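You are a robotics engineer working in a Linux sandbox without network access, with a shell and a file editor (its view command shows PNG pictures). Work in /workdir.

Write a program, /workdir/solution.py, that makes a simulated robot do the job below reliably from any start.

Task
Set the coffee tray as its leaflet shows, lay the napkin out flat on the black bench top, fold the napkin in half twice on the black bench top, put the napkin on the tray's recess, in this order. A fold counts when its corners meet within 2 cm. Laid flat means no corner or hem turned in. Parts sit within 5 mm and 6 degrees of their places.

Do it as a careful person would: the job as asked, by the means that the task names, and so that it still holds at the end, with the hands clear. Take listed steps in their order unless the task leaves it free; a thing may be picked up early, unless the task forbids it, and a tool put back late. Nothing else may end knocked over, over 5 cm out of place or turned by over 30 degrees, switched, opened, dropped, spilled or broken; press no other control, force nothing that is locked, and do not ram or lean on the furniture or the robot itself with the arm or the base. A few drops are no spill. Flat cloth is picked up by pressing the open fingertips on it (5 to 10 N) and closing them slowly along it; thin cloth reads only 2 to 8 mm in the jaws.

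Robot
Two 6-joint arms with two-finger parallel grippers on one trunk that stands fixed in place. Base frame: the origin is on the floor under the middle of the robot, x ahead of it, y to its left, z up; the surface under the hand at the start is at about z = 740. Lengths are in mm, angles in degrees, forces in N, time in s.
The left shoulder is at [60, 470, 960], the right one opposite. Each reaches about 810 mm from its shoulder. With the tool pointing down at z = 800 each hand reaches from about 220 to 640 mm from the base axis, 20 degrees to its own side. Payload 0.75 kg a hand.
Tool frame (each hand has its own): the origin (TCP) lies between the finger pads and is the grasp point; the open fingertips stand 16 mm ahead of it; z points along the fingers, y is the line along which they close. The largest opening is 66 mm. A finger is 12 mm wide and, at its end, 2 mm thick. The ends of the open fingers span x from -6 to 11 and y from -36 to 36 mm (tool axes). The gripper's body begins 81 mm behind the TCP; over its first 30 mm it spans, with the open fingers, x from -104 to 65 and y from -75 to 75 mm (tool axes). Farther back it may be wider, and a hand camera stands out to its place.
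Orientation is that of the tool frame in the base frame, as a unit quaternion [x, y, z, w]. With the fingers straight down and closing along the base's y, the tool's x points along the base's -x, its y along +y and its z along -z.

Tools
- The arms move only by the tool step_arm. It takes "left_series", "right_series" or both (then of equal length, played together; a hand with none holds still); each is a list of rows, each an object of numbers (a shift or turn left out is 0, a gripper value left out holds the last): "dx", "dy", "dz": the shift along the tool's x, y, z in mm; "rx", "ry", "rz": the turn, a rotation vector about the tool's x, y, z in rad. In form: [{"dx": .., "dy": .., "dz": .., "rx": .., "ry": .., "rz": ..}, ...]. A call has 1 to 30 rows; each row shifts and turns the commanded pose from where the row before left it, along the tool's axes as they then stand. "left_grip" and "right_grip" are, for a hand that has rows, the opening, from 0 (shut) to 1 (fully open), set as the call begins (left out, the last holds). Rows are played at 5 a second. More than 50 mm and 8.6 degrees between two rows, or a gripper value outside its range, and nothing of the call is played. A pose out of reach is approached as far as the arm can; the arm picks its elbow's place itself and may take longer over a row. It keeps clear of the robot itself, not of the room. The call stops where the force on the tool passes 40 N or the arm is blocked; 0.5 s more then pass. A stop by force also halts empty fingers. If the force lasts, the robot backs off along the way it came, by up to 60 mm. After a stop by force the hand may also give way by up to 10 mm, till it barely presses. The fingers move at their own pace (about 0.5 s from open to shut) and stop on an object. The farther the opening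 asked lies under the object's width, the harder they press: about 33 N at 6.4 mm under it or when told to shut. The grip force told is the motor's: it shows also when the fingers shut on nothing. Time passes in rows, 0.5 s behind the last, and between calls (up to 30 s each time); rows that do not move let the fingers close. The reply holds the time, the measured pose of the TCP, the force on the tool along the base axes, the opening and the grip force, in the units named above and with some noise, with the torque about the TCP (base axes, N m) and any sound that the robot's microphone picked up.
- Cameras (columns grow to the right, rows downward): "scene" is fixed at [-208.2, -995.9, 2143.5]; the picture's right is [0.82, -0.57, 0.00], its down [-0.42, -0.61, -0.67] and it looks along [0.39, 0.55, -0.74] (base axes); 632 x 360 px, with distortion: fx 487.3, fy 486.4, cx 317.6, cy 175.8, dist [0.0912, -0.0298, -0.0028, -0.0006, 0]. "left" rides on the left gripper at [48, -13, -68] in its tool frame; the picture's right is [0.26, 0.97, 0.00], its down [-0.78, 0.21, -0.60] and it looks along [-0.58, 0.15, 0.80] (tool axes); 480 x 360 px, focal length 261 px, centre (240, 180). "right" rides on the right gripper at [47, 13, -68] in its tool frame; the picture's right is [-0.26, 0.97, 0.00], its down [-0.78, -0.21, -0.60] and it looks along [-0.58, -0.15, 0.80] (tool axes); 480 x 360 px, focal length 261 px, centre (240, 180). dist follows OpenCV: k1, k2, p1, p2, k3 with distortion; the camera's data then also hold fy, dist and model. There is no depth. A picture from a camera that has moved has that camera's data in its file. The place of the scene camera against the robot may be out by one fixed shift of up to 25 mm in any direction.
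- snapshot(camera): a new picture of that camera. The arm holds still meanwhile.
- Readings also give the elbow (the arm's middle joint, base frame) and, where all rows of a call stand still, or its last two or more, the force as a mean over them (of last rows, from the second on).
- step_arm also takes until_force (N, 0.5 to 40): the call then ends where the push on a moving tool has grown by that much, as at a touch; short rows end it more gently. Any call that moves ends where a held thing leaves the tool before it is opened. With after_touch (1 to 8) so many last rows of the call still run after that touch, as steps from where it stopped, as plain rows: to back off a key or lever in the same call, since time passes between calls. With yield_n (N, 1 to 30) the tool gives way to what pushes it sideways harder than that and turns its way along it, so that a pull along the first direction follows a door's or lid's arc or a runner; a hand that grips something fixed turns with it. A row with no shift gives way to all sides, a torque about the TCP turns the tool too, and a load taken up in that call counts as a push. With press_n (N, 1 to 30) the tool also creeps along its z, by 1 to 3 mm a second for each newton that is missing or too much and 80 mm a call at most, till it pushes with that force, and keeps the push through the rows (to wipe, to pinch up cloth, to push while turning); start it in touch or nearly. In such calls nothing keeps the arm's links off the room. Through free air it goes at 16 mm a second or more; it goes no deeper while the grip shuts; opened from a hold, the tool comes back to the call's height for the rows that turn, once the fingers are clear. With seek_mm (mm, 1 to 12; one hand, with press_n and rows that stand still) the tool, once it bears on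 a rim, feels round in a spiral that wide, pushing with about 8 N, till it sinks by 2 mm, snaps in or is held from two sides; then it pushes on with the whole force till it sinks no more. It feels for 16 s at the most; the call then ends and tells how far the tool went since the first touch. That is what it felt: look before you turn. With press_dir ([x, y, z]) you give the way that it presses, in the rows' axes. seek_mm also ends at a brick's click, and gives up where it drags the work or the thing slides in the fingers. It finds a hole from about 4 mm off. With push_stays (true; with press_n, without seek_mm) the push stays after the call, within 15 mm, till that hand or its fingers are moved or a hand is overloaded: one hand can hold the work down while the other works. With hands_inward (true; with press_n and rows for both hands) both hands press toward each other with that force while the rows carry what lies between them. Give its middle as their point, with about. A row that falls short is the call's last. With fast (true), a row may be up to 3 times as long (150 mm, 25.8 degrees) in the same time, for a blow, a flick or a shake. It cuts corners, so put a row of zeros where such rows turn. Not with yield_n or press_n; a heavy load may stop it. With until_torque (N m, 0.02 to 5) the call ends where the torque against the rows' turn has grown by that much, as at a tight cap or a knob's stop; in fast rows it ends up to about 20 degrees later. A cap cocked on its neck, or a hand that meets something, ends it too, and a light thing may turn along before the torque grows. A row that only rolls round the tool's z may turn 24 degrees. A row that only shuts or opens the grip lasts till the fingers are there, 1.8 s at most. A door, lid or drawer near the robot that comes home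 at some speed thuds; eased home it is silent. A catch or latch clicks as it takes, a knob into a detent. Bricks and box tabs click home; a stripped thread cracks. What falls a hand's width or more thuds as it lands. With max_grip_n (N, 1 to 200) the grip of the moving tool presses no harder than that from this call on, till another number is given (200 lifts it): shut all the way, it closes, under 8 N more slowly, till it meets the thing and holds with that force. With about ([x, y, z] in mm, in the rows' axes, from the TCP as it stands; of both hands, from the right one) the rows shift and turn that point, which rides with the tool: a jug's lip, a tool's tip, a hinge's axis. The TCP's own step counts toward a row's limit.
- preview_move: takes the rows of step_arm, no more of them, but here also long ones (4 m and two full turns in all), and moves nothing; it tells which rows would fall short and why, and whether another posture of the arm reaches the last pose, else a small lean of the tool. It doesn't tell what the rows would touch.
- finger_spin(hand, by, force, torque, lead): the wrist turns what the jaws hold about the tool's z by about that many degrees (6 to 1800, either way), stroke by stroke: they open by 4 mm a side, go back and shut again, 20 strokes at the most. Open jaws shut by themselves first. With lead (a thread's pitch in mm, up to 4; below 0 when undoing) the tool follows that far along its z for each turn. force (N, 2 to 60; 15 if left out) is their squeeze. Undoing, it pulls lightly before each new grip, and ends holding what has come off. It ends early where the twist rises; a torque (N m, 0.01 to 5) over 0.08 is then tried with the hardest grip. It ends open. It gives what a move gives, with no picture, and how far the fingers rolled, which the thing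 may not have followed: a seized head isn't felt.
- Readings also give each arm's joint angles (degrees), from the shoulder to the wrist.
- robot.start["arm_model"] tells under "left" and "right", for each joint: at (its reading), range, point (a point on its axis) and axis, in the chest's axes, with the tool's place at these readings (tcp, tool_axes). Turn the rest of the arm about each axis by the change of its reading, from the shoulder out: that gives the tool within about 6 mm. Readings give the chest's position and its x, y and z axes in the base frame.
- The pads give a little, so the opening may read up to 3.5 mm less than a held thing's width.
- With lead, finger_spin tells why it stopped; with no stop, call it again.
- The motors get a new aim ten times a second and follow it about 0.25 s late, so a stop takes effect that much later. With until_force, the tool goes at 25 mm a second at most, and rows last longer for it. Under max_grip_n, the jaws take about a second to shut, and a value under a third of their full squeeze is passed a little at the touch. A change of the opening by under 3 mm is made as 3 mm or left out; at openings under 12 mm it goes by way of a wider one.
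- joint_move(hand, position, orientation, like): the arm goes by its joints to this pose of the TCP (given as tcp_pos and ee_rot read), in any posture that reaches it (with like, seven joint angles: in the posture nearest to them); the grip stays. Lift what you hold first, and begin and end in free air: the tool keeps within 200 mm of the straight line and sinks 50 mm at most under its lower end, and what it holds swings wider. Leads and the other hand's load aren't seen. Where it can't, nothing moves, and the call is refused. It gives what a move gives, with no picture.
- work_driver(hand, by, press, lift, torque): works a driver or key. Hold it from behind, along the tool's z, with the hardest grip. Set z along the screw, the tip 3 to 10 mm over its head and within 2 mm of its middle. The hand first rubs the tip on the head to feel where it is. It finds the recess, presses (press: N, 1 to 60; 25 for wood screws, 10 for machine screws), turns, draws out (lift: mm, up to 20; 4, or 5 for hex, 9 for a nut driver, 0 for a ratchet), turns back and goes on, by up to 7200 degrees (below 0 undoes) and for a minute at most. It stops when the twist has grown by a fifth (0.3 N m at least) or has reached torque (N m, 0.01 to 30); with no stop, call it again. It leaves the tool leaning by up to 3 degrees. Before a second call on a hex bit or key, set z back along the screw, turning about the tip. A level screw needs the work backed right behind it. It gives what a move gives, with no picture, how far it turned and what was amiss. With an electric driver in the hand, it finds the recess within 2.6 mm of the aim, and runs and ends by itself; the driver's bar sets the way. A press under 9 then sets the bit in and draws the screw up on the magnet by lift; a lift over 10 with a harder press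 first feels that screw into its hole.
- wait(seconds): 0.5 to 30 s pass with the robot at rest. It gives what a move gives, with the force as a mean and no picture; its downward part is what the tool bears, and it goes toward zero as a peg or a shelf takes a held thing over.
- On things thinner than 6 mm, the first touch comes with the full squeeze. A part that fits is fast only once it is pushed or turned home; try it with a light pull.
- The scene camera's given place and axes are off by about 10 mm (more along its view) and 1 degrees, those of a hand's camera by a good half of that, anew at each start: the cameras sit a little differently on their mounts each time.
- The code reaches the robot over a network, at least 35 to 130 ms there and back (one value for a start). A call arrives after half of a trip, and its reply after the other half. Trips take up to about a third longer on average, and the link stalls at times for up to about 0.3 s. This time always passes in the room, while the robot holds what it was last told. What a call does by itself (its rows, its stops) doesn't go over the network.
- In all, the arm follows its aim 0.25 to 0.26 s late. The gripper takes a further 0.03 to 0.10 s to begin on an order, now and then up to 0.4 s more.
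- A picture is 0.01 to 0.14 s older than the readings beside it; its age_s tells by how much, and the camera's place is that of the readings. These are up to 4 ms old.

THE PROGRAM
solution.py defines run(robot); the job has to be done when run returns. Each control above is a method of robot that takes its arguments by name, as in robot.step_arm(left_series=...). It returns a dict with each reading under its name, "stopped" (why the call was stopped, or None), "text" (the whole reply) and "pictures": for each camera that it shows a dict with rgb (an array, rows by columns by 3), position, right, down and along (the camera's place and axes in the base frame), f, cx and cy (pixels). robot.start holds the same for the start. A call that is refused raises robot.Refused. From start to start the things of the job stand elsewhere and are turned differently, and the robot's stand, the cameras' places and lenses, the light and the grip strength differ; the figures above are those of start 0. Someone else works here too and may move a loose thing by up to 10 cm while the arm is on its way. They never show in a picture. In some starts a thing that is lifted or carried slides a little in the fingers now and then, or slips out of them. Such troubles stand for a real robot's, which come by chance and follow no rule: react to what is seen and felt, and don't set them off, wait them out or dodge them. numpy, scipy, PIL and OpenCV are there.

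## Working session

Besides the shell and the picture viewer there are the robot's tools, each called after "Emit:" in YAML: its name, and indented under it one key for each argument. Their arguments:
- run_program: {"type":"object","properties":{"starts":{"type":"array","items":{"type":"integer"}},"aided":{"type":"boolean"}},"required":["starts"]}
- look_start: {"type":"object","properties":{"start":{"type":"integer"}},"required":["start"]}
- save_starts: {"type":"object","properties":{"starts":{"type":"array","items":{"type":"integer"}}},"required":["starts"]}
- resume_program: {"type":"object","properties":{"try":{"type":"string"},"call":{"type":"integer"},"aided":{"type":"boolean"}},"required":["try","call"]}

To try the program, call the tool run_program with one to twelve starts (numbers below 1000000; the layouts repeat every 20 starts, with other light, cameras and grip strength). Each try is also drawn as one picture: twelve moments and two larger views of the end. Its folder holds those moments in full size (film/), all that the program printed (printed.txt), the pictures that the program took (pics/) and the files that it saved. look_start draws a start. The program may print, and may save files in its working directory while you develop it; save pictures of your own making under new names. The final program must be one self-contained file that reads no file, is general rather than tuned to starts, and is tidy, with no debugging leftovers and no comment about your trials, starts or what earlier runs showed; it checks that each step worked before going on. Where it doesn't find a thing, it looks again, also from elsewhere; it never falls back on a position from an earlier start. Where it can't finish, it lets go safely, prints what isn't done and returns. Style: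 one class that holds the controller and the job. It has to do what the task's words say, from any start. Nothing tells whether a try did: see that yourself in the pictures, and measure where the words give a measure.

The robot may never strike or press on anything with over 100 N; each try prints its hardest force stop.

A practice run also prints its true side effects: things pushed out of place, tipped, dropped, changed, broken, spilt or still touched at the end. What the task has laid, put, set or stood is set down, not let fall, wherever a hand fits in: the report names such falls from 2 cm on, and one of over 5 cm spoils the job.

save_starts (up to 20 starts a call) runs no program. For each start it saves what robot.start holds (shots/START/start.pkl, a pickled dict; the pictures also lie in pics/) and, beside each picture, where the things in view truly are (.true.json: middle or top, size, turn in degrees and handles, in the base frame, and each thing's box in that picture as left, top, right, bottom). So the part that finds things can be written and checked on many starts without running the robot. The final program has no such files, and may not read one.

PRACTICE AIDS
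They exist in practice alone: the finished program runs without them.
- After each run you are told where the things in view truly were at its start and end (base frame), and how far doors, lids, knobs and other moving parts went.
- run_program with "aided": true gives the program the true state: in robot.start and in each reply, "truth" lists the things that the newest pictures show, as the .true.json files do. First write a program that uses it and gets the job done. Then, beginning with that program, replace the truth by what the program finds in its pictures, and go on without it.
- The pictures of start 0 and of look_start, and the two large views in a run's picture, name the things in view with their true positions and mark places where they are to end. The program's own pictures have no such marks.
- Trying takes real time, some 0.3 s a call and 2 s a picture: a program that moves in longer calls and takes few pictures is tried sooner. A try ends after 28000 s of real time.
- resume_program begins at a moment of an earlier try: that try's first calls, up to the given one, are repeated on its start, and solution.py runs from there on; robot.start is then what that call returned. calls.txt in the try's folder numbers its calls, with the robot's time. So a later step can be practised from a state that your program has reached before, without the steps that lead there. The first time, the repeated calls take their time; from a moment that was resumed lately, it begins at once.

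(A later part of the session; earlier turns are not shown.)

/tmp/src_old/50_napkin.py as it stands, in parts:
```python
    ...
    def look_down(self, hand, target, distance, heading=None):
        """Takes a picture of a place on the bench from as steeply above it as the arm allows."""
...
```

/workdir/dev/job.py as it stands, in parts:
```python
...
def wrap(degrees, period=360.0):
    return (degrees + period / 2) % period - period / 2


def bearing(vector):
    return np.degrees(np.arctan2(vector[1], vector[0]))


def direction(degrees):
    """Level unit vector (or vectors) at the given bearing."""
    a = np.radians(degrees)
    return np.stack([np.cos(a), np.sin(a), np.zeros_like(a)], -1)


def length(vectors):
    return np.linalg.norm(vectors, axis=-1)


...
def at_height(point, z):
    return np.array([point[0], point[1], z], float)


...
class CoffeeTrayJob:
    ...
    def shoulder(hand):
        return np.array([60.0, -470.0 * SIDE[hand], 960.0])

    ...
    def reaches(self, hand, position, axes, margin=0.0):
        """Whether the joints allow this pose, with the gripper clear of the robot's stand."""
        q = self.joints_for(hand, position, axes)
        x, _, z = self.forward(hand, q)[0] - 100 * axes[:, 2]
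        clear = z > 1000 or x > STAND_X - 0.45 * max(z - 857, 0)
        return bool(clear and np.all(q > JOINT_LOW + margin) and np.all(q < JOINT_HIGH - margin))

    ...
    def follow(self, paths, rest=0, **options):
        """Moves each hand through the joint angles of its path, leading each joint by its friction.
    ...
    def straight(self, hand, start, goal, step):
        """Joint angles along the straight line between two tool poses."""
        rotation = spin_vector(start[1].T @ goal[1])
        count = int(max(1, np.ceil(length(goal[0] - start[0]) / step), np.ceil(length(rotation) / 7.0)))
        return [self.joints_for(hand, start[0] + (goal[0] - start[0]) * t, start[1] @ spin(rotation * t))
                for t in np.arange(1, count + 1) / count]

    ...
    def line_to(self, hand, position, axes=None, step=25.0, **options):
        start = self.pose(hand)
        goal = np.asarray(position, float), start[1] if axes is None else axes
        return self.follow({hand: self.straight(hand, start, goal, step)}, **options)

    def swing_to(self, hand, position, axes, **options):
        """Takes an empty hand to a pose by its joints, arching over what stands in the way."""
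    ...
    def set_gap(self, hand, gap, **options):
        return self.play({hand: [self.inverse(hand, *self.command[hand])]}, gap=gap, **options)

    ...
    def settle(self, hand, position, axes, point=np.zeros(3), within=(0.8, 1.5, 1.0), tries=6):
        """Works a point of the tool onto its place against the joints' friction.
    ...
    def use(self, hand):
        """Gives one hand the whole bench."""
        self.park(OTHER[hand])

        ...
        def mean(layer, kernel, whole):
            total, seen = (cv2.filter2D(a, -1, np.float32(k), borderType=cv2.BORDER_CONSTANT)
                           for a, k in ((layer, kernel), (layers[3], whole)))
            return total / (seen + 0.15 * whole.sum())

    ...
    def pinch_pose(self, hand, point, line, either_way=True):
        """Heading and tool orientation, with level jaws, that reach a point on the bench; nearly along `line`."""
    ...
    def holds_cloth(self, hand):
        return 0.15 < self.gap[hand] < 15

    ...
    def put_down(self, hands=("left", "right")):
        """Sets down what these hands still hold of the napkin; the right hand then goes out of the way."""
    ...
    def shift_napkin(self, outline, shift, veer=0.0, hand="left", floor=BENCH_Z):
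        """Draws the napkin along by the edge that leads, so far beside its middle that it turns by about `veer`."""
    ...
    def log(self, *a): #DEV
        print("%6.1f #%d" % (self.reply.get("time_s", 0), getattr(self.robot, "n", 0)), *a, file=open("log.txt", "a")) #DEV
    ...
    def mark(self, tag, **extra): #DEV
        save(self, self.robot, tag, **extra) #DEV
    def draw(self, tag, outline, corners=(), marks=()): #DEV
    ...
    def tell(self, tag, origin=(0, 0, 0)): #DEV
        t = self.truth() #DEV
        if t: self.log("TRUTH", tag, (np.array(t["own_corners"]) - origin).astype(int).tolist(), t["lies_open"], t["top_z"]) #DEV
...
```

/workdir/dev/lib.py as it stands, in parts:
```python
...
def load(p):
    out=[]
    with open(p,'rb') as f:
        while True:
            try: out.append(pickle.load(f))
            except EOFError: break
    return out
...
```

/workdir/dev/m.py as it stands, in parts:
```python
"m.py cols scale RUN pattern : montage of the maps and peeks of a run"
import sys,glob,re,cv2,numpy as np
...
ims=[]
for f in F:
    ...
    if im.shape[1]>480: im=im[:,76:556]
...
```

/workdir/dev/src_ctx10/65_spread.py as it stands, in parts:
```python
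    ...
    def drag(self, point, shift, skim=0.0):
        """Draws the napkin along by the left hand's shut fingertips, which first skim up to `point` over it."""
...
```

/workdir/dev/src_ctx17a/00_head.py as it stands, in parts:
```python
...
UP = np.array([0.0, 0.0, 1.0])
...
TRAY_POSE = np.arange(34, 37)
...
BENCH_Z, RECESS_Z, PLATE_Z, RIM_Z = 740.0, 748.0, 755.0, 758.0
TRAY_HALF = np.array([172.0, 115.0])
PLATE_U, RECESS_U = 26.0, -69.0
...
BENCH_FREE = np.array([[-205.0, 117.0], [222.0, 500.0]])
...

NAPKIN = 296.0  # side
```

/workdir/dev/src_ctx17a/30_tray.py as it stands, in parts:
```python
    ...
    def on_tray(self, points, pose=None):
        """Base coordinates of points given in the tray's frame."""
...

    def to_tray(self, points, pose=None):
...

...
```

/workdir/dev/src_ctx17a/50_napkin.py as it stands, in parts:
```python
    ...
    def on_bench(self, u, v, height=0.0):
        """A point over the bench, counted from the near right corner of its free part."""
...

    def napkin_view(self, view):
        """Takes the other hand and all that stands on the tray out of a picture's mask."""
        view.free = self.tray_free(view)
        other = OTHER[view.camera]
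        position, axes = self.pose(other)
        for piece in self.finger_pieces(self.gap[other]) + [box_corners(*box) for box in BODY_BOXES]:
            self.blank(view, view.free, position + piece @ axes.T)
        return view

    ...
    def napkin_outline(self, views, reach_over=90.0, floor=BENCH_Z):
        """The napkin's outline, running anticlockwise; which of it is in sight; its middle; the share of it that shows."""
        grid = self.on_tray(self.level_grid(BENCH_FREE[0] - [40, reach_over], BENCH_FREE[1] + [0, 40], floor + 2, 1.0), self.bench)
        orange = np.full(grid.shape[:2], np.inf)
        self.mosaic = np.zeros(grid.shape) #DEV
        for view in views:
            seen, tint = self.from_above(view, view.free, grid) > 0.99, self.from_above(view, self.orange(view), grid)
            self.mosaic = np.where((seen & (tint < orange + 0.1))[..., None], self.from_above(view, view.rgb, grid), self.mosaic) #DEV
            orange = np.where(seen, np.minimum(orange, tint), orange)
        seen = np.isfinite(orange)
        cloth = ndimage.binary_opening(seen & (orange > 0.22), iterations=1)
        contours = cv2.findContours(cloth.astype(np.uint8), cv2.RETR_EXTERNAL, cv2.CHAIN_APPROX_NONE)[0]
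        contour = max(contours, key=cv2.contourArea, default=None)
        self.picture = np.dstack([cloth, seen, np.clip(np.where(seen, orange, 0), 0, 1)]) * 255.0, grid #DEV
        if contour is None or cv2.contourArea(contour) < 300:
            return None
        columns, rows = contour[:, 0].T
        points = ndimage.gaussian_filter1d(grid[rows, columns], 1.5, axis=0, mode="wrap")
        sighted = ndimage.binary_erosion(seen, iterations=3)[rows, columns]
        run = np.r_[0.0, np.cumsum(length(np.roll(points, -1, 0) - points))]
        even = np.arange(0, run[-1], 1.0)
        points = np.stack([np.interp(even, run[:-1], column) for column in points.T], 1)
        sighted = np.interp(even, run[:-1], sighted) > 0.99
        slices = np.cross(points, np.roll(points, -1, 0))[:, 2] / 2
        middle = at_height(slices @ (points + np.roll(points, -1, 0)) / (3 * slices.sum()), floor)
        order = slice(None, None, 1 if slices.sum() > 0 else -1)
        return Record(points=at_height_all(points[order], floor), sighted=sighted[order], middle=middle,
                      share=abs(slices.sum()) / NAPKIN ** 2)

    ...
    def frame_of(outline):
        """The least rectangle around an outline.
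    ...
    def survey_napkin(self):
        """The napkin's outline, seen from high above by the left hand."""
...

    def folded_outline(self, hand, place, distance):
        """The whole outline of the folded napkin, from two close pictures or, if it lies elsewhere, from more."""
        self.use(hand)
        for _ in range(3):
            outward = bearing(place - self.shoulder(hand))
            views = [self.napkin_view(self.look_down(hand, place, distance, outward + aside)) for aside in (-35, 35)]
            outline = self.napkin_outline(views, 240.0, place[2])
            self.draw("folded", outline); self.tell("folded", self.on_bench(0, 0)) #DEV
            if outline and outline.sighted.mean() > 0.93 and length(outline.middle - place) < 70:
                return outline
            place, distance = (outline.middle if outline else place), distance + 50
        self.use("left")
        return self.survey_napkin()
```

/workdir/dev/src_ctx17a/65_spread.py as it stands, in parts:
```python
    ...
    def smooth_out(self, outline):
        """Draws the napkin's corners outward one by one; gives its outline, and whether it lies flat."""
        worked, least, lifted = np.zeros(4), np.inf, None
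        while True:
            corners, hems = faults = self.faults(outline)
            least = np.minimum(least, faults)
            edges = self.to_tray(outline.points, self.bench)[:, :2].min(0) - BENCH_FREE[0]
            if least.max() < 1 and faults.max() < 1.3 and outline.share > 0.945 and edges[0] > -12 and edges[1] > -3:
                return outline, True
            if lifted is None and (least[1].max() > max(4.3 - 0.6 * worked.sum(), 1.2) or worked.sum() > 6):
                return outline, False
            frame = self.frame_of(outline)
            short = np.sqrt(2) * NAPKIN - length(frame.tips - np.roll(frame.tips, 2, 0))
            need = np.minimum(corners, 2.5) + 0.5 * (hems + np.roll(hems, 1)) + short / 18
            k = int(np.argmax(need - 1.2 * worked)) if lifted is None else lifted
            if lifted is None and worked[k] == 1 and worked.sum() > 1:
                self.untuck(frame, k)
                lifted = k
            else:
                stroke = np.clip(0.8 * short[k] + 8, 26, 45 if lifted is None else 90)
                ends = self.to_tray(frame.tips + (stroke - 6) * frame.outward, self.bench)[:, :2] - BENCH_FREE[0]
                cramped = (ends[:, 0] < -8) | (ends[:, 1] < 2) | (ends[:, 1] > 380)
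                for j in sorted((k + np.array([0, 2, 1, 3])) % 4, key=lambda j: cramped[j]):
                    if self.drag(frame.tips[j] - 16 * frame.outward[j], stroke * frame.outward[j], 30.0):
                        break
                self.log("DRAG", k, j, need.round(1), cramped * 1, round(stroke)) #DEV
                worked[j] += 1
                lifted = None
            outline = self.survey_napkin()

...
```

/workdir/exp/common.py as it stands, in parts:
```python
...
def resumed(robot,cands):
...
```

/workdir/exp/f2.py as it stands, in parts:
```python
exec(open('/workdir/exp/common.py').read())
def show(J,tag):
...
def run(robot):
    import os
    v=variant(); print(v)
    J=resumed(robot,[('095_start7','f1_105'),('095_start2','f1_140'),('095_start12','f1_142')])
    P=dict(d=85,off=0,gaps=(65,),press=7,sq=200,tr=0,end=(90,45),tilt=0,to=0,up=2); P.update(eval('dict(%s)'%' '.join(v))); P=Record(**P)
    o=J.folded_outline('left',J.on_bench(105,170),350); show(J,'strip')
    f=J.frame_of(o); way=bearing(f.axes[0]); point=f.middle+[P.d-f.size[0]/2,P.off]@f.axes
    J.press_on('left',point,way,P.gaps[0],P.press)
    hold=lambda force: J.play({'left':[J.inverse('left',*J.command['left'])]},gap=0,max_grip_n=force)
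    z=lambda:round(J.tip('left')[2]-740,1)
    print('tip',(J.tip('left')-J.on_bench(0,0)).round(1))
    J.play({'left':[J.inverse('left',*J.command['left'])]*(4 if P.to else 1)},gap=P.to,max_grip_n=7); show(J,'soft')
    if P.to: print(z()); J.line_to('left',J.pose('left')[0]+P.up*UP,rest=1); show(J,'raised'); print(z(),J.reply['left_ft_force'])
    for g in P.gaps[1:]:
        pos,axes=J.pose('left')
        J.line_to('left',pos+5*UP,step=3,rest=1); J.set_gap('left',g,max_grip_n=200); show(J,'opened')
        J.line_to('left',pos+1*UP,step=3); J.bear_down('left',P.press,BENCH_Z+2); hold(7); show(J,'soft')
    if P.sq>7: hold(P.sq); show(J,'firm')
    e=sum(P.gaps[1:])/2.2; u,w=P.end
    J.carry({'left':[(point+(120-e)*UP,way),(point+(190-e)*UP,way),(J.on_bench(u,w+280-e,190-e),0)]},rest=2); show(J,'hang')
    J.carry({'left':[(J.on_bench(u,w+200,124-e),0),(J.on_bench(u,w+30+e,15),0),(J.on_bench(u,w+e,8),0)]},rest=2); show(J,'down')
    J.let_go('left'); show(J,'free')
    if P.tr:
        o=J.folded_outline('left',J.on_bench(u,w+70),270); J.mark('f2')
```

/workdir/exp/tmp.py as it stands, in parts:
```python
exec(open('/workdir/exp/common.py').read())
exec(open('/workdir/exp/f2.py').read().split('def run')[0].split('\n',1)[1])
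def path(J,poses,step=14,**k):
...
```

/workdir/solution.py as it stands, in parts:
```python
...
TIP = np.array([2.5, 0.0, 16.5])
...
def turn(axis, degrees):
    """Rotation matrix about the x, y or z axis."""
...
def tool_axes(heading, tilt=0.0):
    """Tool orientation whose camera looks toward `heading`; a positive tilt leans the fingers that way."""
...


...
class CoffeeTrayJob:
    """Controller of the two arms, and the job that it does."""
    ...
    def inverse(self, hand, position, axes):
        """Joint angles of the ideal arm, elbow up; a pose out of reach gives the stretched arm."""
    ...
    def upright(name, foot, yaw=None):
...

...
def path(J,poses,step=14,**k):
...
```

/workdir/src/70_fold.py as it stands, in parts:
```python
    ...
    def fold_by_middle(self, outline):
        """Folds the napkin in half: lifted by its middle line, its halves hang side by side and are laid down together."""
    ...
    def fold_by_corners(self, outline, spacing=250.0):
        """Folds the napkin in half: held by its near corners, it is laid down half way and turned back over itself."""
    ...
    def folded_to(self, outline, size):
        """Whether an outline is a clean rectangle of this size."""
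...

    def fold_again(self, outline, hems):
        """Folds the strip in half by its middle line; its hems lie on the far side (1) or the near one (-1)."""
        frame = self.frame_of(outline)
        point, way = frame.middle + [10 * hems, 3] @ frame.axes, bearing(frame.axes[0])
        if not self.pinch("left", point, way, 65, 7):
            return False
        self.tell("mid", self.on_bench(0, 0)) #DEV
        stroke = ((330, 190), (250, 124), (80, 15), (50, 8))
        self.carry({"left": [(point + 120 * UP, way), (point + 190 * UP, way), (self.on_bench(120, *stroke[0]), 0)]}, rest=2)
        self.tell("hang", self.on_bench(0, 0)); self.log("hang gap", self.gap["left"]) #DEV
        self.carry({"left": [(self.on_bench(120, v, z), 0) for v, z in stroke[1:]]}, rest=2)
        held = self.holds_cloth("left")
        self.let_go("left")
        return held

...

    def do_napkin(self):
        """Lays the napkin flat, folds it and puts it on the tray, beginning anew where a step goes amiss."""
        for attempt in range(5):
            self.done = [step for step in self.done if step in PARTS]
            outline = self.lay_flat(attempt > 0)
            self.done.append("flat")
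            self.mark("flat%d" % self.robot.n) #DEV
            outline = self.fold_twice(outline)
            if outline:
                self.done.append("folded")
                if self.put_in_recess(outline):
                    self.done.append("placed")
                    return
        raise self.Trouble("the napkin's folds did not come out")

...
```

View /tmp/m.png

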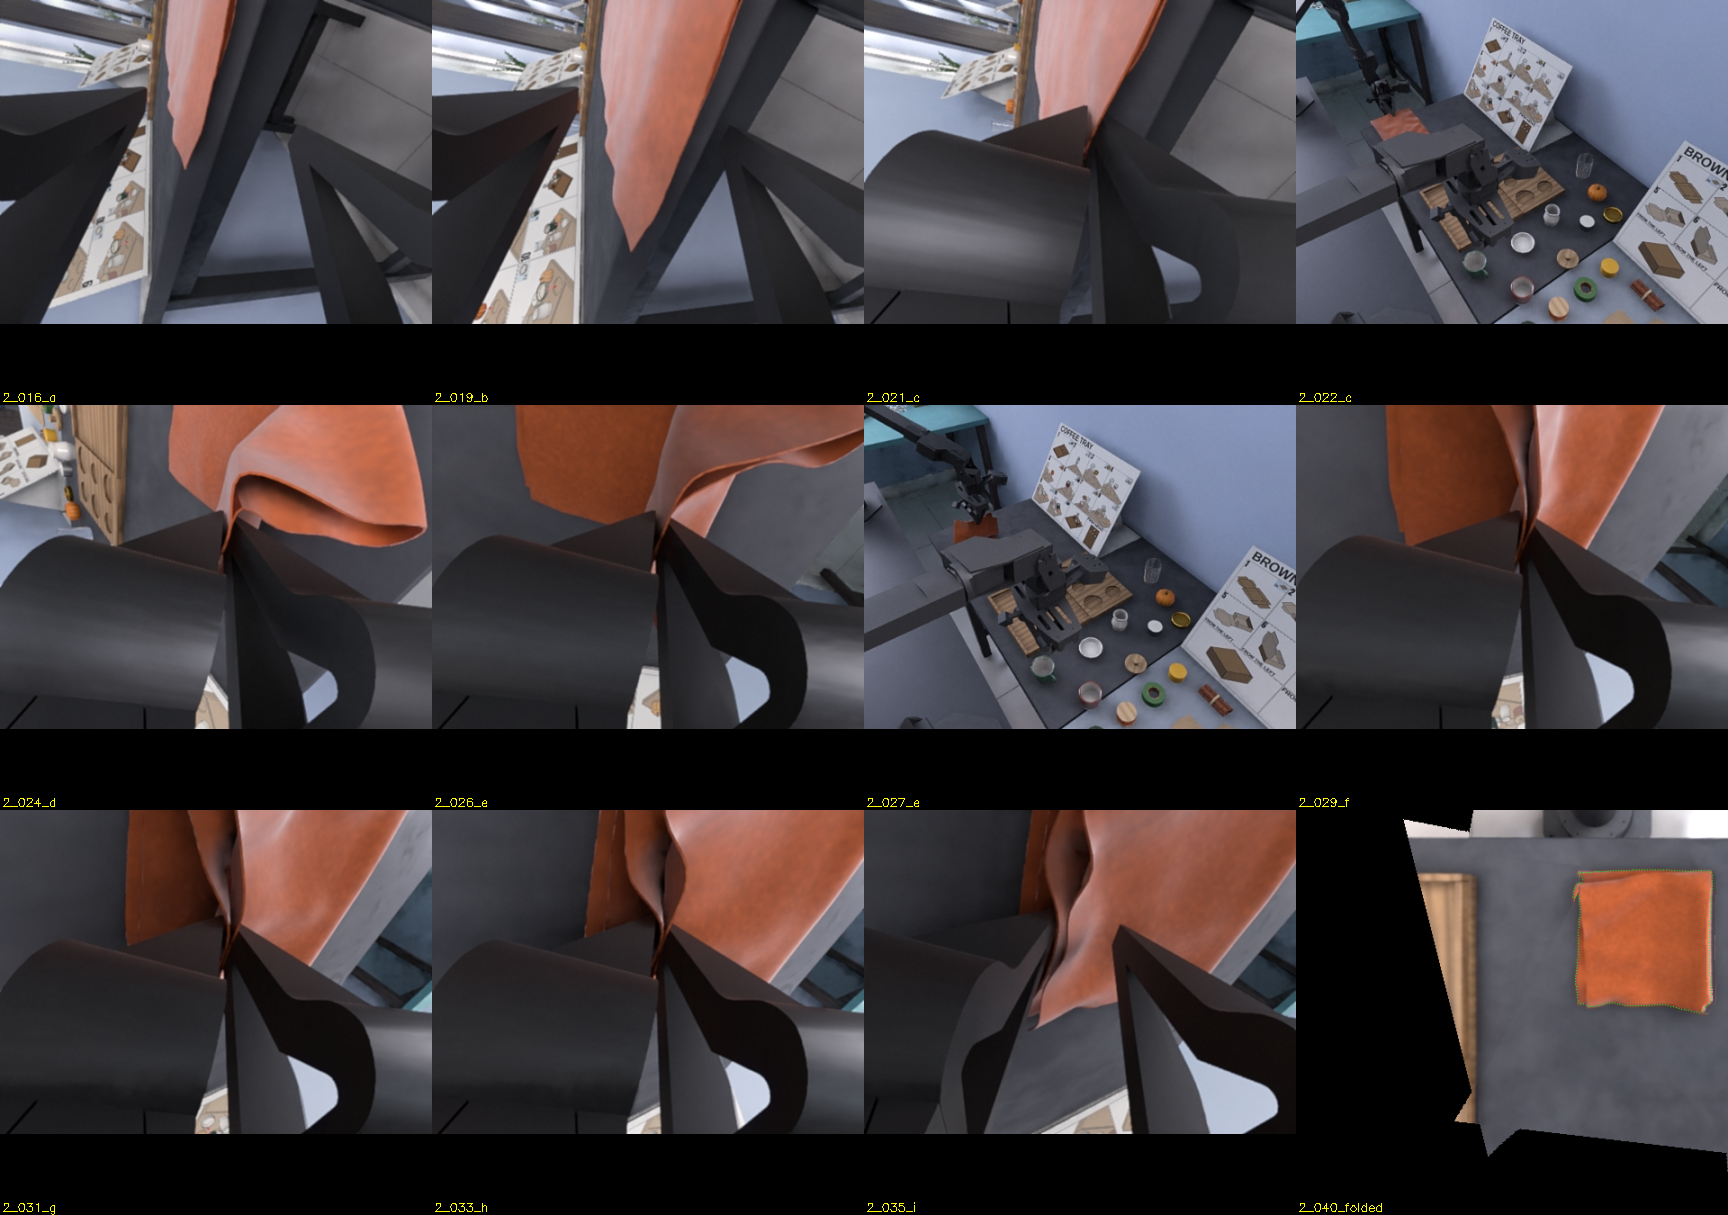

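```bash
cd /workdir; cp -r src dev/src_ctx18a
python3 - <<'EOF'
import json,glob
for s in range(20):
    f=sorted(glob.glob('/workdir/shots/%d/pics/*scene*.true.json'%s))[0]
    T=json.load(open(f)); T=T if isinstance(T,list) else T.get('things',T)
    b=[t for t in T if 'black bench' in t['name']][0]; tr=[t for t in T if 'oak coffee' in t['name']][0]
    print(s,b.get('top') or b.get('centre'),b.get('size'),tr['centre'],tr['yaw'])
EOF
cat > /tmp/k.py <<'EOF'
import sys,pickle,runpy,numpy as np
sys.path.insert(0,'/workdir/dev')
G=runpy.run_path('/workdir/solution.py'); globals().update(G)
J=CoffeeTrayJob.__new__(CoffeeTrayJob); J.estimate=np.zeros(37)
for ty in (-172,-72,28):
  for u in (105,160,220):
    for way in (0,15):
      print(ty,u,way,end=' ')
      for t,v,z in((78,395,2),(65,395,2),(55,395,2),(78,455,2),(25,270,120),(-30,142,12)):
        A=turn('z',way)@turn('x',-t)@tool_axes(0); p=np.array([255+u,ty+117+v,740+z]); print(J.inverse('left',p-A@TIP,A).round().astype(int),end=' ')
      print()
EOF
python3 /tmp/k.py
```

```text
0 [545.0, 33.0, 740.0] [790.0, 580.0] [460.0, -72.0, 749.0] -90.0
1 [545.0, 33.0, 740.0] [790.0, 580.0] [460.0, -72.0, 749.0] -90.0
2 [545.0, -67.0, 740.0] [790.0, 580.0] [460.0, -172.0, 749.0] -90.0
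3 [545.0, -67.0, 740.0] [790.0, 580.0] [460.0, -172.0, 749.0] -90.0
4 [545.0, 33.0, 740.0] [790.0, 580.0] [460.0, -72.0, 749.0] -90.0
5 [545.0, -67.0, 740.0] [790.0, 580.0] [460.0, -172.0, 749.0] -90.0
6 [545.0, 33.0, 740.0] [790.0, 580.0] [460.0, -72.0, 749.0] -90.0
7 [545.0, -67.0, 740.0] [790.0, 580.0] [460.0, -172.0, 749.0] -90.0
8 [545.0, 33.0, 740.0] [790.0, 580.0] [460.0, -72.0, 749.0] -90.0
9 [545.0, 33.0, 740.0] [790.0, 580.0] [460.0, -72.0, 749.0] -90.0
10 [545.0, -67.0, 740.0] [790.0, 580.0] [460.0, -172.0, 749.0] -90.0
11 [545.0, 33.0, 740.0] [790.0, 580.0] [460.0, -72.0, 749.0] -90.0
12 [545.0, 33.0, 740.0] [790.0, 580.0] [460.0, -72.0, 749.0] -90.0
13 [545.0, 133.0, 740.0] [790.0, 580.0] [460.0, 28.0, 749.0] -90.0
14 [545.0, -67.0, 740.0] [790.0, 580.0] [460.0, -172.0, 749.0] -90.0
15 [545.0, 33.0, 740.0] [790.0, 580.0] [460.0, -72.0, 749.0] -90.0
-172 105 0 [-15  55 119  74  80 -84] [-12  45 124  73  68 -79] [ -9  39 128  72  58 -74] [-25  55 115  63  83 -81] [ 28  10 119  33  43   6] [ 58  63  47 -15  96  60] 
-172 105 15 [-17  54 129  89  78 -94] [-13  44 135  91  65 -89] [ -9  37 137  91  55 -82] [-29  54 125  76  78 -89] [ 31   7 123  31  35  23] [ 56  67  39 -10 103  71] 
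-172 160 0 [-13  57 107  74  82 -74] [-10  48 112  72  70 -69] [ -8  42 115  68  61 -64] [-22  58 103  66  86 -72] [ 25  17 108  31  48   5] [ 54  81  11 -19 112  51] 
-172 160 15 [-14  55 119  90  78 -84] [-11  45 124  89  65 -78] [ -8  39 126  86  54 -71] [-24  55 115  79  80 -80] [ 26  14 112  30  40  21] [ 52  81  11 -13 115  64] 
-172 220 0 [-11  61  93  75  84 -64] [ -9  53  98  70  73 -59] [ -6  47 101  65  64 -54] [-19  62  88  68  89 -62] [21 26 93 29 55  6] [ 50  81  11 -20 111  46] 
-172 220 15 [-12  57 106  90  78 -73] [ -9  49 111  86  65 -67] [ -6  43 112  81  55 -60] [-20  58 103  81  81 -70] [23 23 99 28 46 21] [ 48  80  11 -15 115  60] 
-72 105 0 [-31  56 110  57  85 -78] [-29  47 117  56  74 -75] [-26  40 121  55  65 -71] [-39  58 102  50  91 -75] [ 12   5 127  34  48 -11] [ 52  46  82 -18  77  60] 
-72 105 15 [-35  54 121  69  80 -86] [-32  45 127  69  68 -81] [-29  38 130  69  59 -77] [-44  55 113  60  84 -80] [ 13   1 131  35  41   3] [ 50  49  77 -13  82  69] 
-72 160 0 [-27  59  99  61  89 -70] [-25  50 105  57  77 -67] [-22  44 109  55  68 -63] [-34  61  91  54  94 -67] [ 10  13 115  32  52 -10] [ 48  52  69 -20  82  54] 
-72 160 15 [-30  56 111  73  82 -77] [-28  47 116  71  70 -73] [-24  41 120  68  60 -67] [-38  58 103  65  86 -72] [ 11   9 120  33  44   3] [ 45  56  62 -14  89  64] 
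-72 220 0 [-24  63  84  64  92 -61] [-22  55  91  59  81 -58] [-19  49  95  54  72 -55] [-30  67  76  59  98 -58] [  9  22 100  30  58  -7] [ 43  62  50 -21  90  47] 
-72 220 15 [-26  59  99  75  83 -68] [-24  51 104  71  71 -63] [-21  45 107  67  62 -58] [-33  61  91  69  88 -64] [ 10  18 106  31  49   5] [ 41  68  37 -17 100  57] 
28 105 0 [-43  60  96  46  95 -72] [-41  51 103  43  83 -71] [-39  44 108  41  74 -68] [-48  64  84  42 103 -69] [ -7   4 128  31  56 -26] [ 44  36 103 -24  64  59] 
28 105 15 [-48  57 107  55  87 -76] [-46  48 113  53  76 -73] [-43  41 117  52  67 -70] [-54  60  95  50  94 -71] [ -7   0 133  34  49 -15] [ 41  38  99 -17  70  66] 
28 160 0 [-38  63  84  51  98 -65] [-37  55  92  47  87 -64] [-35  49  97  44  78 -62] [-44  68  72  47 106 -61] [ -6  12 116  30  59 -23] [ 39  41  92 -25  69  53] 
28 160 15 [-42  59  97  60  89 -69] [-40  51 103  57  78 -66] [-38  45 107  54  69 -62] [-48  63  85  56  96 -64] [ -6   9 121  32  51 -12] [ 37  44  86 -19  75  61] 
28 220 0 [-34  69  68  56 102 -55] [-33  61  76  50  91 -55] [-31  55  82  45  82 -53] [-39  76  53  54 111 -50] [ -5  22 101  28  63 -19] [ 35  49  77 -25  74  46] 
28 220 15 [-37  63  84  65  91 -60] [-35  55  90  60  80 -58] [-33  50  95  55  72 -54] [-43  68  72  61  98 -55] [ -5  18 107  31  55  -8] [ 33  52  69 -20  82  55] Traceback (most recent call last):
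  File "<stdin>", line 5, in <module>
IndexError: list index out of range
```

```bash
cd /workdir; python3 - <<'EOF'
import re
p='src/70_fold.py'; s=open(p).read()
a=s.index('    def fold_again(self'); b=s.index('    def do_napkin(self')
new='''    # ---------------------------------------------------------------- holding the napkin by its left end

    def overhang(self, outline):
        """Draws the napkin along until its left end stands out over the bench's edge; gives its outline then, or None."""
        for attempt in range(5):
            frame = self.frame_of(outline)
            u, v = self.bench_place(frame.middle + frame.size[1] / 2 * frame.axes[1])
            shift = self.on_bench(np.clip(u, frame.size[0] / 2 + 15, frame.size[0] / 2 + 50), EDGE + OVERHANG) - self.on_bench(u, v)
            self.log("END", round(u), round(v), frame.size.round(), round(bearing(frame.axes[0]), 1)) #DEV
            if abs(v - EDGE - OVERHANG) < 5 + attempt and length(shift) < 25:
                return outline
            lead = np.sign(shift @ frame.axes[1]) * (frame.size[1] / 2 - 52)
            if not self.drag(frame.middle + lead * frame.axes[1], shift):
                return None
            outline = self.folded_outline(outline.middle + shift, frame.size.max())
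            if length(self.frame_of(outline).size - frame.size) > 25:
                return None
        return None

    def lead_tips(self, marks, way, step=18.0, **options):
        """Leads the left hand's fingertips through marks, with the jaws closing across the bearing `way`.

        A mark is a point and the angle by which the fingers lean toward the tray, or as near to that as reach allows.
        """
        path, start = [], self.pose("left")
        for tip, lean in marks:
            leans = sorted(np.arange(-40.0, 90.0, 2.0), key=lambda angle: abs(angle - lean))
            poses = [(tip - axes @ TIP, axes) for angle in leans for axes in [self.end_axes(way, angle)]]
            goal = next((pose for pose in poses if self.reaches("left", *pose, 4)), poses[0])
            path += self.straight("left", start, goal, step)
            start = goal
        return self.follow({"left": path}, **options) and start

    @staticmethod
    def end_axes(way, lean):
        return turn("z", way) @ turn("x", -lean) @ tool_axes(0)

    def take_end(self, place, way):
        """Shuts the left hand's jaws on both faces of the overhanging end, in line with `place`; gives the hold, or None."""
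        axes, left = self.end_axes(way, 76), direction(way + 90)
        for margin in (5.0, 8.0):
            hold = at_height(place + (EDGE + margin - self.bench_place(place)[1]) * left, BENCH_Z + 2)
            if length(self.tip("left") - hold) > 70:
                self.swing_to("left", hold + 75 * left + 85 * UP, axes, gap=56)
            self.lead_tips([(hold + 50 * left, 76), (hold + 6 * left, 76)], way, gap=56, rest=2)
            self.settle("left", hold - axes @ TIP, axes, TIP, within=(1.5, 2.0, 1.5), tries=3)
            hold = self.tip("left")
            self.set_gap("left", 0, max_grip_n=200)
            self.log("end hold", self.gap["left"], self.bench_place(hold).round(1), self.reply["left_ft_force"]); self.tell("end", self.on_bench(0, 0)) #DEV
            if 0.5 < self.gap["left"] < 12:
                return hold
            self.set_gap("left", 56)
        self.lead_tips([(hold + 50 * left, 76), (hold + 50 * left + 90 * UP, 76)], way)
        return None

    def set_end_down(self, tip, lean, way):
        """Brings the held end to its place, lets it go and draws the fingers away; tells whether it was still held."""
        pose = self.lead_tips([(tip, lean)], way, step=10, rest=2)
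        if pose:
            self.settle("left", *pose, TIP, within=(1.2, 1.5, 1.5), tries=4)
        held = self.holds_cloth("left")
        self.log("end down", self.gap["left"], (self.tip("left") - tip).round(1)); self.tell("down", self.on_bench(0, 0)) #DEV
        self.set_gap("left", 24)
        position, axes = self.pose("left")
        self.line_to("left", position - 50 * axes[:, 2], step=10)
        return held

    def fold_from_left(self, outline):
        """Folds the strip in half: its overhanging left end is turned over onto the right one, far corner on far corner."""
        frame = self.frame_of(outline)
        deep, across = frame.axes @ (outline.points - frame.middle).T
        (away, left), way, half = frame.axes, bearing(frame.axes[0]), frame.size / 2
        far = [np.percentile(deep[(side * across > half[1] - 45) & (deep > half[0] - 25)], 85) for side in (-1, 1)]
        ends = [np.median(across[(side * across > half[1] - 30) & (np.abs(deep - half[0] + 40) < 22)]) for side in (-1, 1)]
        hold = self.take_end(frame.middle + 10 * away, way)
        if hold is None:
            return False
        deep, across = frame.axes @ (hold - frame.middle)
        goal = frame.middle + [deep + far[0] - far[1], sum(ends) - across + 5] @ frame.axes
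        self.log("FOLD2", np.round(far), np.round(ends), self.bench_place(goal).round()) #DEV
        arc = ((0.94, 50, 70), (0.74, 110, 50), (0.5, 120, 25), (0.27, 105, 0), (0.09, 65, -20), (0.01, 35, -30))
        self.lead_tips([(at_height(goal + share * (hold - goal), BENCH_Z + z), lean) for share, z, lean in arc], way, rest=1)
        return self.set_end_down(goal + 12 * UP, -30, way)

    def fold_twice(self, outline):
        """Folds the flat napkin twice; gives its outline then, or None where a fold has gone amiss."""
        by_middle = self.pinch_pose("right", self.on_bench(152, 50), 90) is not None
        if not (self.fold_by_middle(outline) if by_middle else self.fold_by_corners(outline)):
            return None
        self.put_down()
        self.mark("f1_%d" % self.robot.n) #DEV
        outline = self.folded_outline(self.on_bench(105, 170), NAPKIN)
        outline = self.folded_to(outline, (NAPKIN / 2, NAPKIN)) and self.overhang(outline)
        if not (outline and self.fold_from_left(outline)):
            return None
        self.mark("f2_%d" % self.robot.n) #DEV
        outline = self.folded_outline(outline.middle - NAPKIN / 4 * self.frame_of(outline).axes[1], NAPKIN / 2)
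        return outline if self.folded_to(outline, NAPKIN / 2) else None

    # ---------------------------------------------------------------- the napkin's way to the tray

    def lift_to_recess(self, outline):
        """Takes the folded napkin by its overhanging crease, and lays it down in the recess from right to left."""
        frame = self.frame_of(outline)
        hold = self.take_end(frame.middle, bearing(frame.axes[0]))
        if hold is None:
            return
        deep, across = frame.axes @ (hold - frame.middle)
        way, reach = self.estimate[TRAY_POSE][2], across + frame.size[1] / 2
        goal, left = self.on_tray([RECESS_U - 4 + deep, across + 6, RECESS_Z]), direction(way + 90)
        self.lead_tips([(hold + 60 * UP - 25 * left, 55), (hold + 130 * UP - 70 * left, 25), (hold + 185 * UP - 140 * left, 10),
                        (goal + 185 * UP, 30), (goal + 175 * UP - 105 * left, 60)], way, step=22, rest=3)
        self.log("over", self.gap["left"], self.bench_place(self.tip("left")).round()); self.tell("over", self.on_bench(0, 0)) #DEV
        for stroke in (((0.8, 1.0), (0.68, 0.85)), ((0.42, 0.6), (0.2, 0.33), (0.08, 0.17))):
            self.lead_tips([(goal + reach * (z * UP - back * left), 60 if z > 0.5 else 45) for back, z in stroke], way, step=12, rest=1)
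            self.tell("laying", self.on_bench(0, 0)) #DEV
        self.set_end_down(goal + 13 * UP, 45, way)

    def put_in_recess(self, outline):
        """Brings the folded napkin to the middle of the recess; tells whether it lies there, still folded."""
        middle = self.on_tray([RECESS_U, 0.0, RECESS_Z])
        for attempt in range(5):
            off = self.to_tray(outline.middle)[:2] - [RECESS_U, 0.0]
            self.log("OFF", off.round()) #DEV
            if np.all(np.abs(off) < [13 + attempt, 22 + attempt]):
                return True
            if off[1] > TRAY_HALF[1] + 60:
                outline = self.overhang(outline)
                if not outline:
                    return False
                self.mark("out%d" % self.robot.n) #DEV
                self.lift_to_recess(outline)
            else:
                hand = "left" if length((middle - self.shoulder("left"))[:2]) < 670 else "right"
                self.use(hand)
                self.shift_napkin(outline, at_height(middle - outline.middle, 0), 0.0, hand, RECESS_Z)
            outline = self.folded_outline(middle, NAPKIN / 2)
            if not self.folded_to(outline, NAPKIN / 2):
                return False
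        return False

'''
s=s[:a]+new+s[b:]
open(p,'w').write(s)
p='src/50_napkin.py'; s=open(p).read()
s=s.replace('''    def napkin_view(self, view):''','''    def bench_place(self, points):
        return self.to_tray(points, self.bench)[..., :2] - BENCH_FREE[0]

    def napkin_view(self, view):''')
s=s.replace("BENCH_FREE[1] + [0, 40], floor","BENCH_FREE[1] + [0, 80], floor")
a=s.index('    def folded_outline')
s=s[:a]+'''    def folded_outline(self, place, size):
        """The whole outline of the folded napkin, from two close pictures or, if it lies elsewhere, from more."""
        self.use("left")
        for distance in 190 + 0.55 * size + np.array([0, 50, 100]):
            outward = bearing(place - self.shoulder("left"))
            ways = sorted((outward - 35, outward + 35), key=lambda way: abs(wrap(way - self.heading.get("left", 0))))
            views = [self.napkin_view(self.look_down("left", place, distance, way)) for way in ways]
            outline = self.napkin_outline(views, 240.0, place[2])
            self.draw("folded", outline); self.tell("folded", self.on_bench(0, 0)) #DEV
            if outline and outline.sighted.mean() > 0.93 and length(outline.middle - place) < 70:
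                return outline
            place = outline.middle if outline else place
        return self.survey_napkin()
'''
open(p,'w').write(s)
p='src/65_spread.py'; s=open(p).read()
s=s.replace("self.to_tray(outline.points, self.bench)[:, :2].min(0) - BENCH_FREE[0]","self.bench_place(outline.points).min(0)")
s=s.replace("self.to_tray(frame.tips + (stroke - 6) * frame.outward, self.bench)[:, :2] - BENCH_FREE[0]","self.bench_place(frame.tips + (stroke - 6) * frame.outward)")
open(p,'w').write(s)
p='src/00_head.py'; s=open(p).read()
s=s.replace("NAPKIN = 296.0  # side\n","NAPKIN = 296.0  # side\nEDGE, OVERHANG = 390.0, 26.0  # the bench's left edge, from its free part's right side; how far the napkin is drawn over it\n")
open(p,'w').write(s)
EOF
cat > exp/e2.py <<'EOF'
exec(open('/workdir/exp/common.py').read())
exec(open('/workdir/exp/f2.py').read().split('def run')[0].split('\n',1)[1])
def run(robot):
    import traceback
    J=resumed(robot,[('095_start7','f1_105'),('095_start2','f1_140'),('095_start12','f1_142')])
    o=J.folded_outline(J.on_bench(105,170),NAPKIN); show(J,'strip'); J.folded_to(o,(148,296))
    o=J.overhang(o); show(J,'out')
    J.fold_from_left(o); show(J,'fold2')
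    o=J.folded_outline(o.middle-74*J.frame_of(o).axes[1],148); J.folded_to(o,148); J.mark('f2')
    print(J.put_in_recess(o)); show(J,'end')
EOF
python3 dev/build.py exp/e2.py | sort -u; cat dev/build.py | head -30; sed -n 1,30p src/30_tray.py
```

```text
UNDEFINED show in run
"""build.py [experiment.py] : concatenates src into solution.py; with an experiment, appends it and records calls; 'final' strips #DEV lines"""
import sys,glob
src=''.join(open(f).read() for f in sorted(glob.glob('/workdir/src/*.py')))
arg=sys.argv[1] if len(sys.argv)>1 else None
open('/workdir/dev/job.py','w').write(src)
if arg=='final':
    open('/workdir/solution.py','w').write(''.join(l for l in src.splitlines(True) if '#DEV' not in l))
elif arg:
    pre="\nimport sys, time, pickle; sys.path.insert(0,'/workdir/dev')\nfrom lib import Rec, save, restore\nnp.set_printoptions(precision=2,suppress=True,linewidth=200)\n"
    open('/workdir/solution.py','w').write(src+pre+open(arg).read())
# undefined names / methods
import ast,builtins,re
code=open('/workdir/solution.py').read()
if "common.py" in code: code+='\n'+open('/workdir/exp/common.py').read()
tree=ast.parse(code); known=set(dir(builtins))
for n in ast.walk(tree):
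    if isinstance(n,(ast.FunctionDef,ast.ClassDef)): known.add(n.name)
    elif isinstance(n,ast.alias): known.add((n.asname or n.name).split('.')[0])
glob_=set(known)|{n.id for st in tree.body if not isinstance(st,(ast.FunctionDef,ast.ClassDef)) for n in ast.walk(st) if isinstance(n,ast.Name)}
def check(fn):
    loc={n.id for n in ast.walk(fn) if isinstance(n,ast.Name) and isinstance(n.ctx,ast.Store)}|{n.arg for n in ast.walk(fn) if isinstance(n,ast.arg)}|{n.name for n in ast.walk(fn) if isinstance(n,ast.ExceptHandler)}
    for n in ast.walk(fn):
        if isinstance(n,ast.Name) and n.id not in loc|glob_: print('UNDEFINED',n.id,'in',fn.name)
for st in tree.body:
    if isinstance(st,ast.FunctionDef): check(st)
    if isinstance(st,ast.ClassDef):
        for f in st.body:
            if isinstance(f,ast.FunctionDef): check(f)
attrs={n.attr for n in ast.walk(tree) if isinstance(n,ast.Attribute) and isinstance(n.ctx,ast.Store)}|known
for n in ast.walk(tree):
    # ---------------------------------------------------------------- tray and calibration

    def on_tray(self, points, pose=None):
        """Base coordinates of points given in the tray's frame."""
        x, y, yaw = self.estimate[TRAY_POSE] if pose is None else pose
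        return np.asarray(points, float) @ turn("z", yaw).T + [x, y, 0.0]

    def to_tray(self, points, pose=None):
        x, y, yaw = self.estimate[TRAY_POSE] if pose is None else pose
        return (np.asarray(points, float) - [x, y, 0.0]) @ turn("z", yaw)

    @property
    def bench(self):
        """The tray's pose when first seen, which is the bench's frame."""
        return self.sightings[0].tray if self.sightings else self.estimate[TRAY_POSE]

    @staticmethod
    def tray_edges(eye):
        """Points and outward normals of the tray's outline and seats, and which belong to the outline."""
        points, normals = [], []
        for axis, count in ((0, 32), (1, 48)):
            for sign in (-1, 1):
                side = np.zeros((count, 3))
                side[:, axis] = sign * TRAY_HALF[axis]
                side[:, 1 - axis] = np.linspace(-1, 1, count) * (TRAY_HALF[1 - axis] - 4)
                side[:, 2] = np.where(side[:, 0] > PLATE_U, PLATE_Z, RIM_Z)
                if sign * eye[axis] > TRAY_HALF[axis]:
                    side[:, 2] = BENCH_Z
                points.append(side)
                normals.append(np.tile(np.eye(3)[axis] * sign, (count, 1)))
```

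Emit:
resume_program:
  try: "095_start2"
  call: 140
  aided: true

```text
start 2: the program ran to its end; ended at 363 s after 56 calls; force stops 0; side effects: none; picture: runs/108_start2/film.png
truly, at the start (base frame, mm): small water glass middle [723.0, -265.0, 776.0], turned 140.0 degrees; brass candle dish middle [681.0, -425.0, 746.0], turned 75.0 degrees; mini pumpkin middle [696.0, -350.0, 763.0], turned 99.0 degrees; red sugar pot middle [354.0, -461.0, 759.0], turned -77.0 degrees; little cream jug middle [536.0, -343.0, 766.0], turned 96.0 degrees; little saucer middle [430.0, -359.0, 748.0], turned 71.0 degrees; green coffee cup middle [300.0, -361.0, 765.0], turned -79.0 degrees; wooden sugar lid middle [494.0, -455.0, 753.0], turned -147.0 degrees; night light candle middle [602.0, -407.0, 751.0], turned 108.0 degrees; napkin middle [416.0, 140.0, 760.0], its own corners [[466.0, 237.0, 741.0], [413.0, 145.0, 741.0], [336.0, 71.0, 741.0], [308.0, 143.0, 741.0]], 22% lying open; black bench top top [545.0, -67.0, 740.0], turned 90.0 degrees; tray's recess top [391.0, -172.0, 748.0], turned -90.0 degrees; oak coffee tray middle [460.0, -172.0, 749.0], turned -90.0 degrees; pin frog middle [315.0, -535.0, 750.0], turned -90.0 degrees; raffia spool middle [395.0, -535.0, 754.0], turned -90.0 degrees; stem tape middle [475.0, -535.0, 749.0], turned -90.0 degrees
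truly, at the end (base frame, mm): small water glass middle [723.0, -265.0, 776.0], turned 140.0 degrees; brass candle dish middle [681.0, -425.0, 746.0], turned 75.0 degrees; mini pumpkin middle [696.0, -350.0, 763.0], turned 99.0 degrees; red sugar pot middle [354.0, -461.0, 759.0], turned -77.0 degrees; little cream jug middle [536.0, -343.0, 766.0], turned 96.0 degrees; little saucer middle [430.0, -359.0, 748.0], turned 71.0 degrees; green coffee cup middle [300.0, -361.0, 765.0], turned -79.0 degrees; wooden sugar lid middle [494.0, -455.0, 753.0], turned -147.0 degrees; night light candle middle [602.0, -407.0, 751.0], turned 108.0 degrees; napkin middle [385.0, -162.0, 758.0], its own corners [[427.0, -202.0, 750.0], [455.0, -228.0, 760.0], [434.0, -239.0, 749.0], [428.0, -205.0, 749.0]], 24% lying open; black bench top top [545.0, -67.0, 740.0], turned 90.0 degrees; tray's recess top [391.0, -172.0, 748.0], turned -90.0 degrees; oak coffee tray middle [460.0, -172.0, 749.0], turned -90.0 degrees; pin frog middle [315.0, -535.0, 750.0], turned -90.0 degrees; raffia spool middle [395.0, -535.0, 754.0], turned -90.0 degrees; stem tape middle [475.0, -535.0, 749.0], turned -90.0 degrees
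truly, parts that move: brown box inner wall turns from 90 (shut) to 0 (open) degrees: -0 at the start, -0 to -0 on the way, -0 at the end
('095_start2', 'f1_140') 0.7
strip     155  20  1 |  165  24  1 |  174 313  4 |  169 310  1 | top 15 gap 65.6 35.7 [11, 289, 7, 290] 294
out       156 118  1 |  166 122  1 |  177 411  1 |  172 408 -1 | top 16 gap 66.0 35.7 [11, 289, 6, 290] 294
fold2     156 119  1 |  166 122  1 |  164 104  1 |  164 115  8 | top 22 gap 24.0 35.7 [10, 18, 13, 11] 18
False
end       169-144 10 |  170-147  9 |  176-181  9 |  197-170 20 | top 38 gap 66.0 35.7 [3, 35, 26, 39] 39
```

```bash
cd /workdir; cat runs/108_start2/log.txt | cut -c1-170;  python3 dev/m.py 3 0.9 108_start2 'map_'
```

```text
 269.2 #4 TRUTH folded [[155, 20, 1], [169, 310, 1], [174, 313, 4], [165, 24, 1]] 0.5 755.0
 269.2 #4 SHAPE [151. 307.] [ 3. 19.  4.  3.] fill 0.941 turn -1 true [7, 11, 289, 290, 294, 286]
 269.2 #4 END 104 315 [151. 307.] -0.7
 285.1 #14 TRUTH folded [[156, 118, 1], [172, 408, -1], [177, 411, 1], [166, 122, 1]] 0.5 756.0
 285.1 #14 END 107 412 [149. 304.] -1.2
 294.1 #18 end hold 1.9 [115.6 394.6] [2.4, 1.7, -2.4]
 294.1 #18 TRUTH end [[156, 118, 1], [172, 408, 0], [177, 410, 7], [166, 122, 1]] 0.5 756.0
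 294.1 #18 FOLD2 [70. 74.] [-147.  151.] [108. 135.]
 301.0 #20 end down 2.0 [0.6 0.8 0.6]
 301.0 #20 TRUTH down [[156, 119, 1], [161, 118, 17], [153, 104, 1], [166, 122, 1]] 0.26 766.0
 309.1 #26 TRUTH folded [[156, 119, 1], [164, 115, 8], [164, 104, 1], [166, 122, 1]] 0.27 762.0
 309.1 #26 SHAPE [157. 155.] [ 7. 15.  7.  3.] fill 0.908 turn -2 true [10, 11, 13, 18, 17, 10]
 309.1 #26 CHECKPOINT f2 call 26
 309.1 #26 OFF [-36. 299.]
 309.1 #26 END 105 257 [157. 155.] -2.2
 325.6 #37 TRUTH folded [[156, 274, 1], [164, 271, 7], [164, 259, 1], [166, 278, 1]] 0.26 761.0
 325.6 #37 END 106 417 [155. 155.] -3.6
 325.6 #37 CHECKPOINT out37 call 37
 334.1 #41 end hold 2.6 [105.5 394.7] [2.7, 2.0, -0.1]
 334.1 #41 TRUTH end [[156, 274, 1], [165, 273, 6], [165, 260, 1], [166, 278, 1]] 0.26 761.0
 342.4 #43 over 2.4 [ 131. -161.]
 342.4 #43 TRUTH over [[143, -176, 57], [161, -197, 68], [142, -197, 53], [143, -175, 60]] 0.11 931.0
 344.4 #44 TRUTH laying [[156, -161, 9], [181, -197, 9], [147, -192, 8], [157, -165, 9]] 0.12 868.0
 347.4 #45 TRUTH laying [[168, -151, 9], [198, -178, 20], [168, -186, 9], [170, -155, 9]] 0.23 784.0
 354.1 #50 end down 2.6 [ 0.1 -0.5  2.9]
 354.1 #50 TRUTH down [[169, -144, 10], [197, -170, 21], [176, -181, 9], [170, -147, 9]] 0.23 780.0
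 362.9 #56 TRUTH folded [[169, -144, 10], [197, -170, 20], [176, -181, 9], [170, -147, 9]] 0.24 778.0
 362.9 #56 SHAPE [ 72. 153.] [36. 18. 17. 16.] fill 0.582 turn 15 true [3, 26, 35, 39, 38, 37]
```

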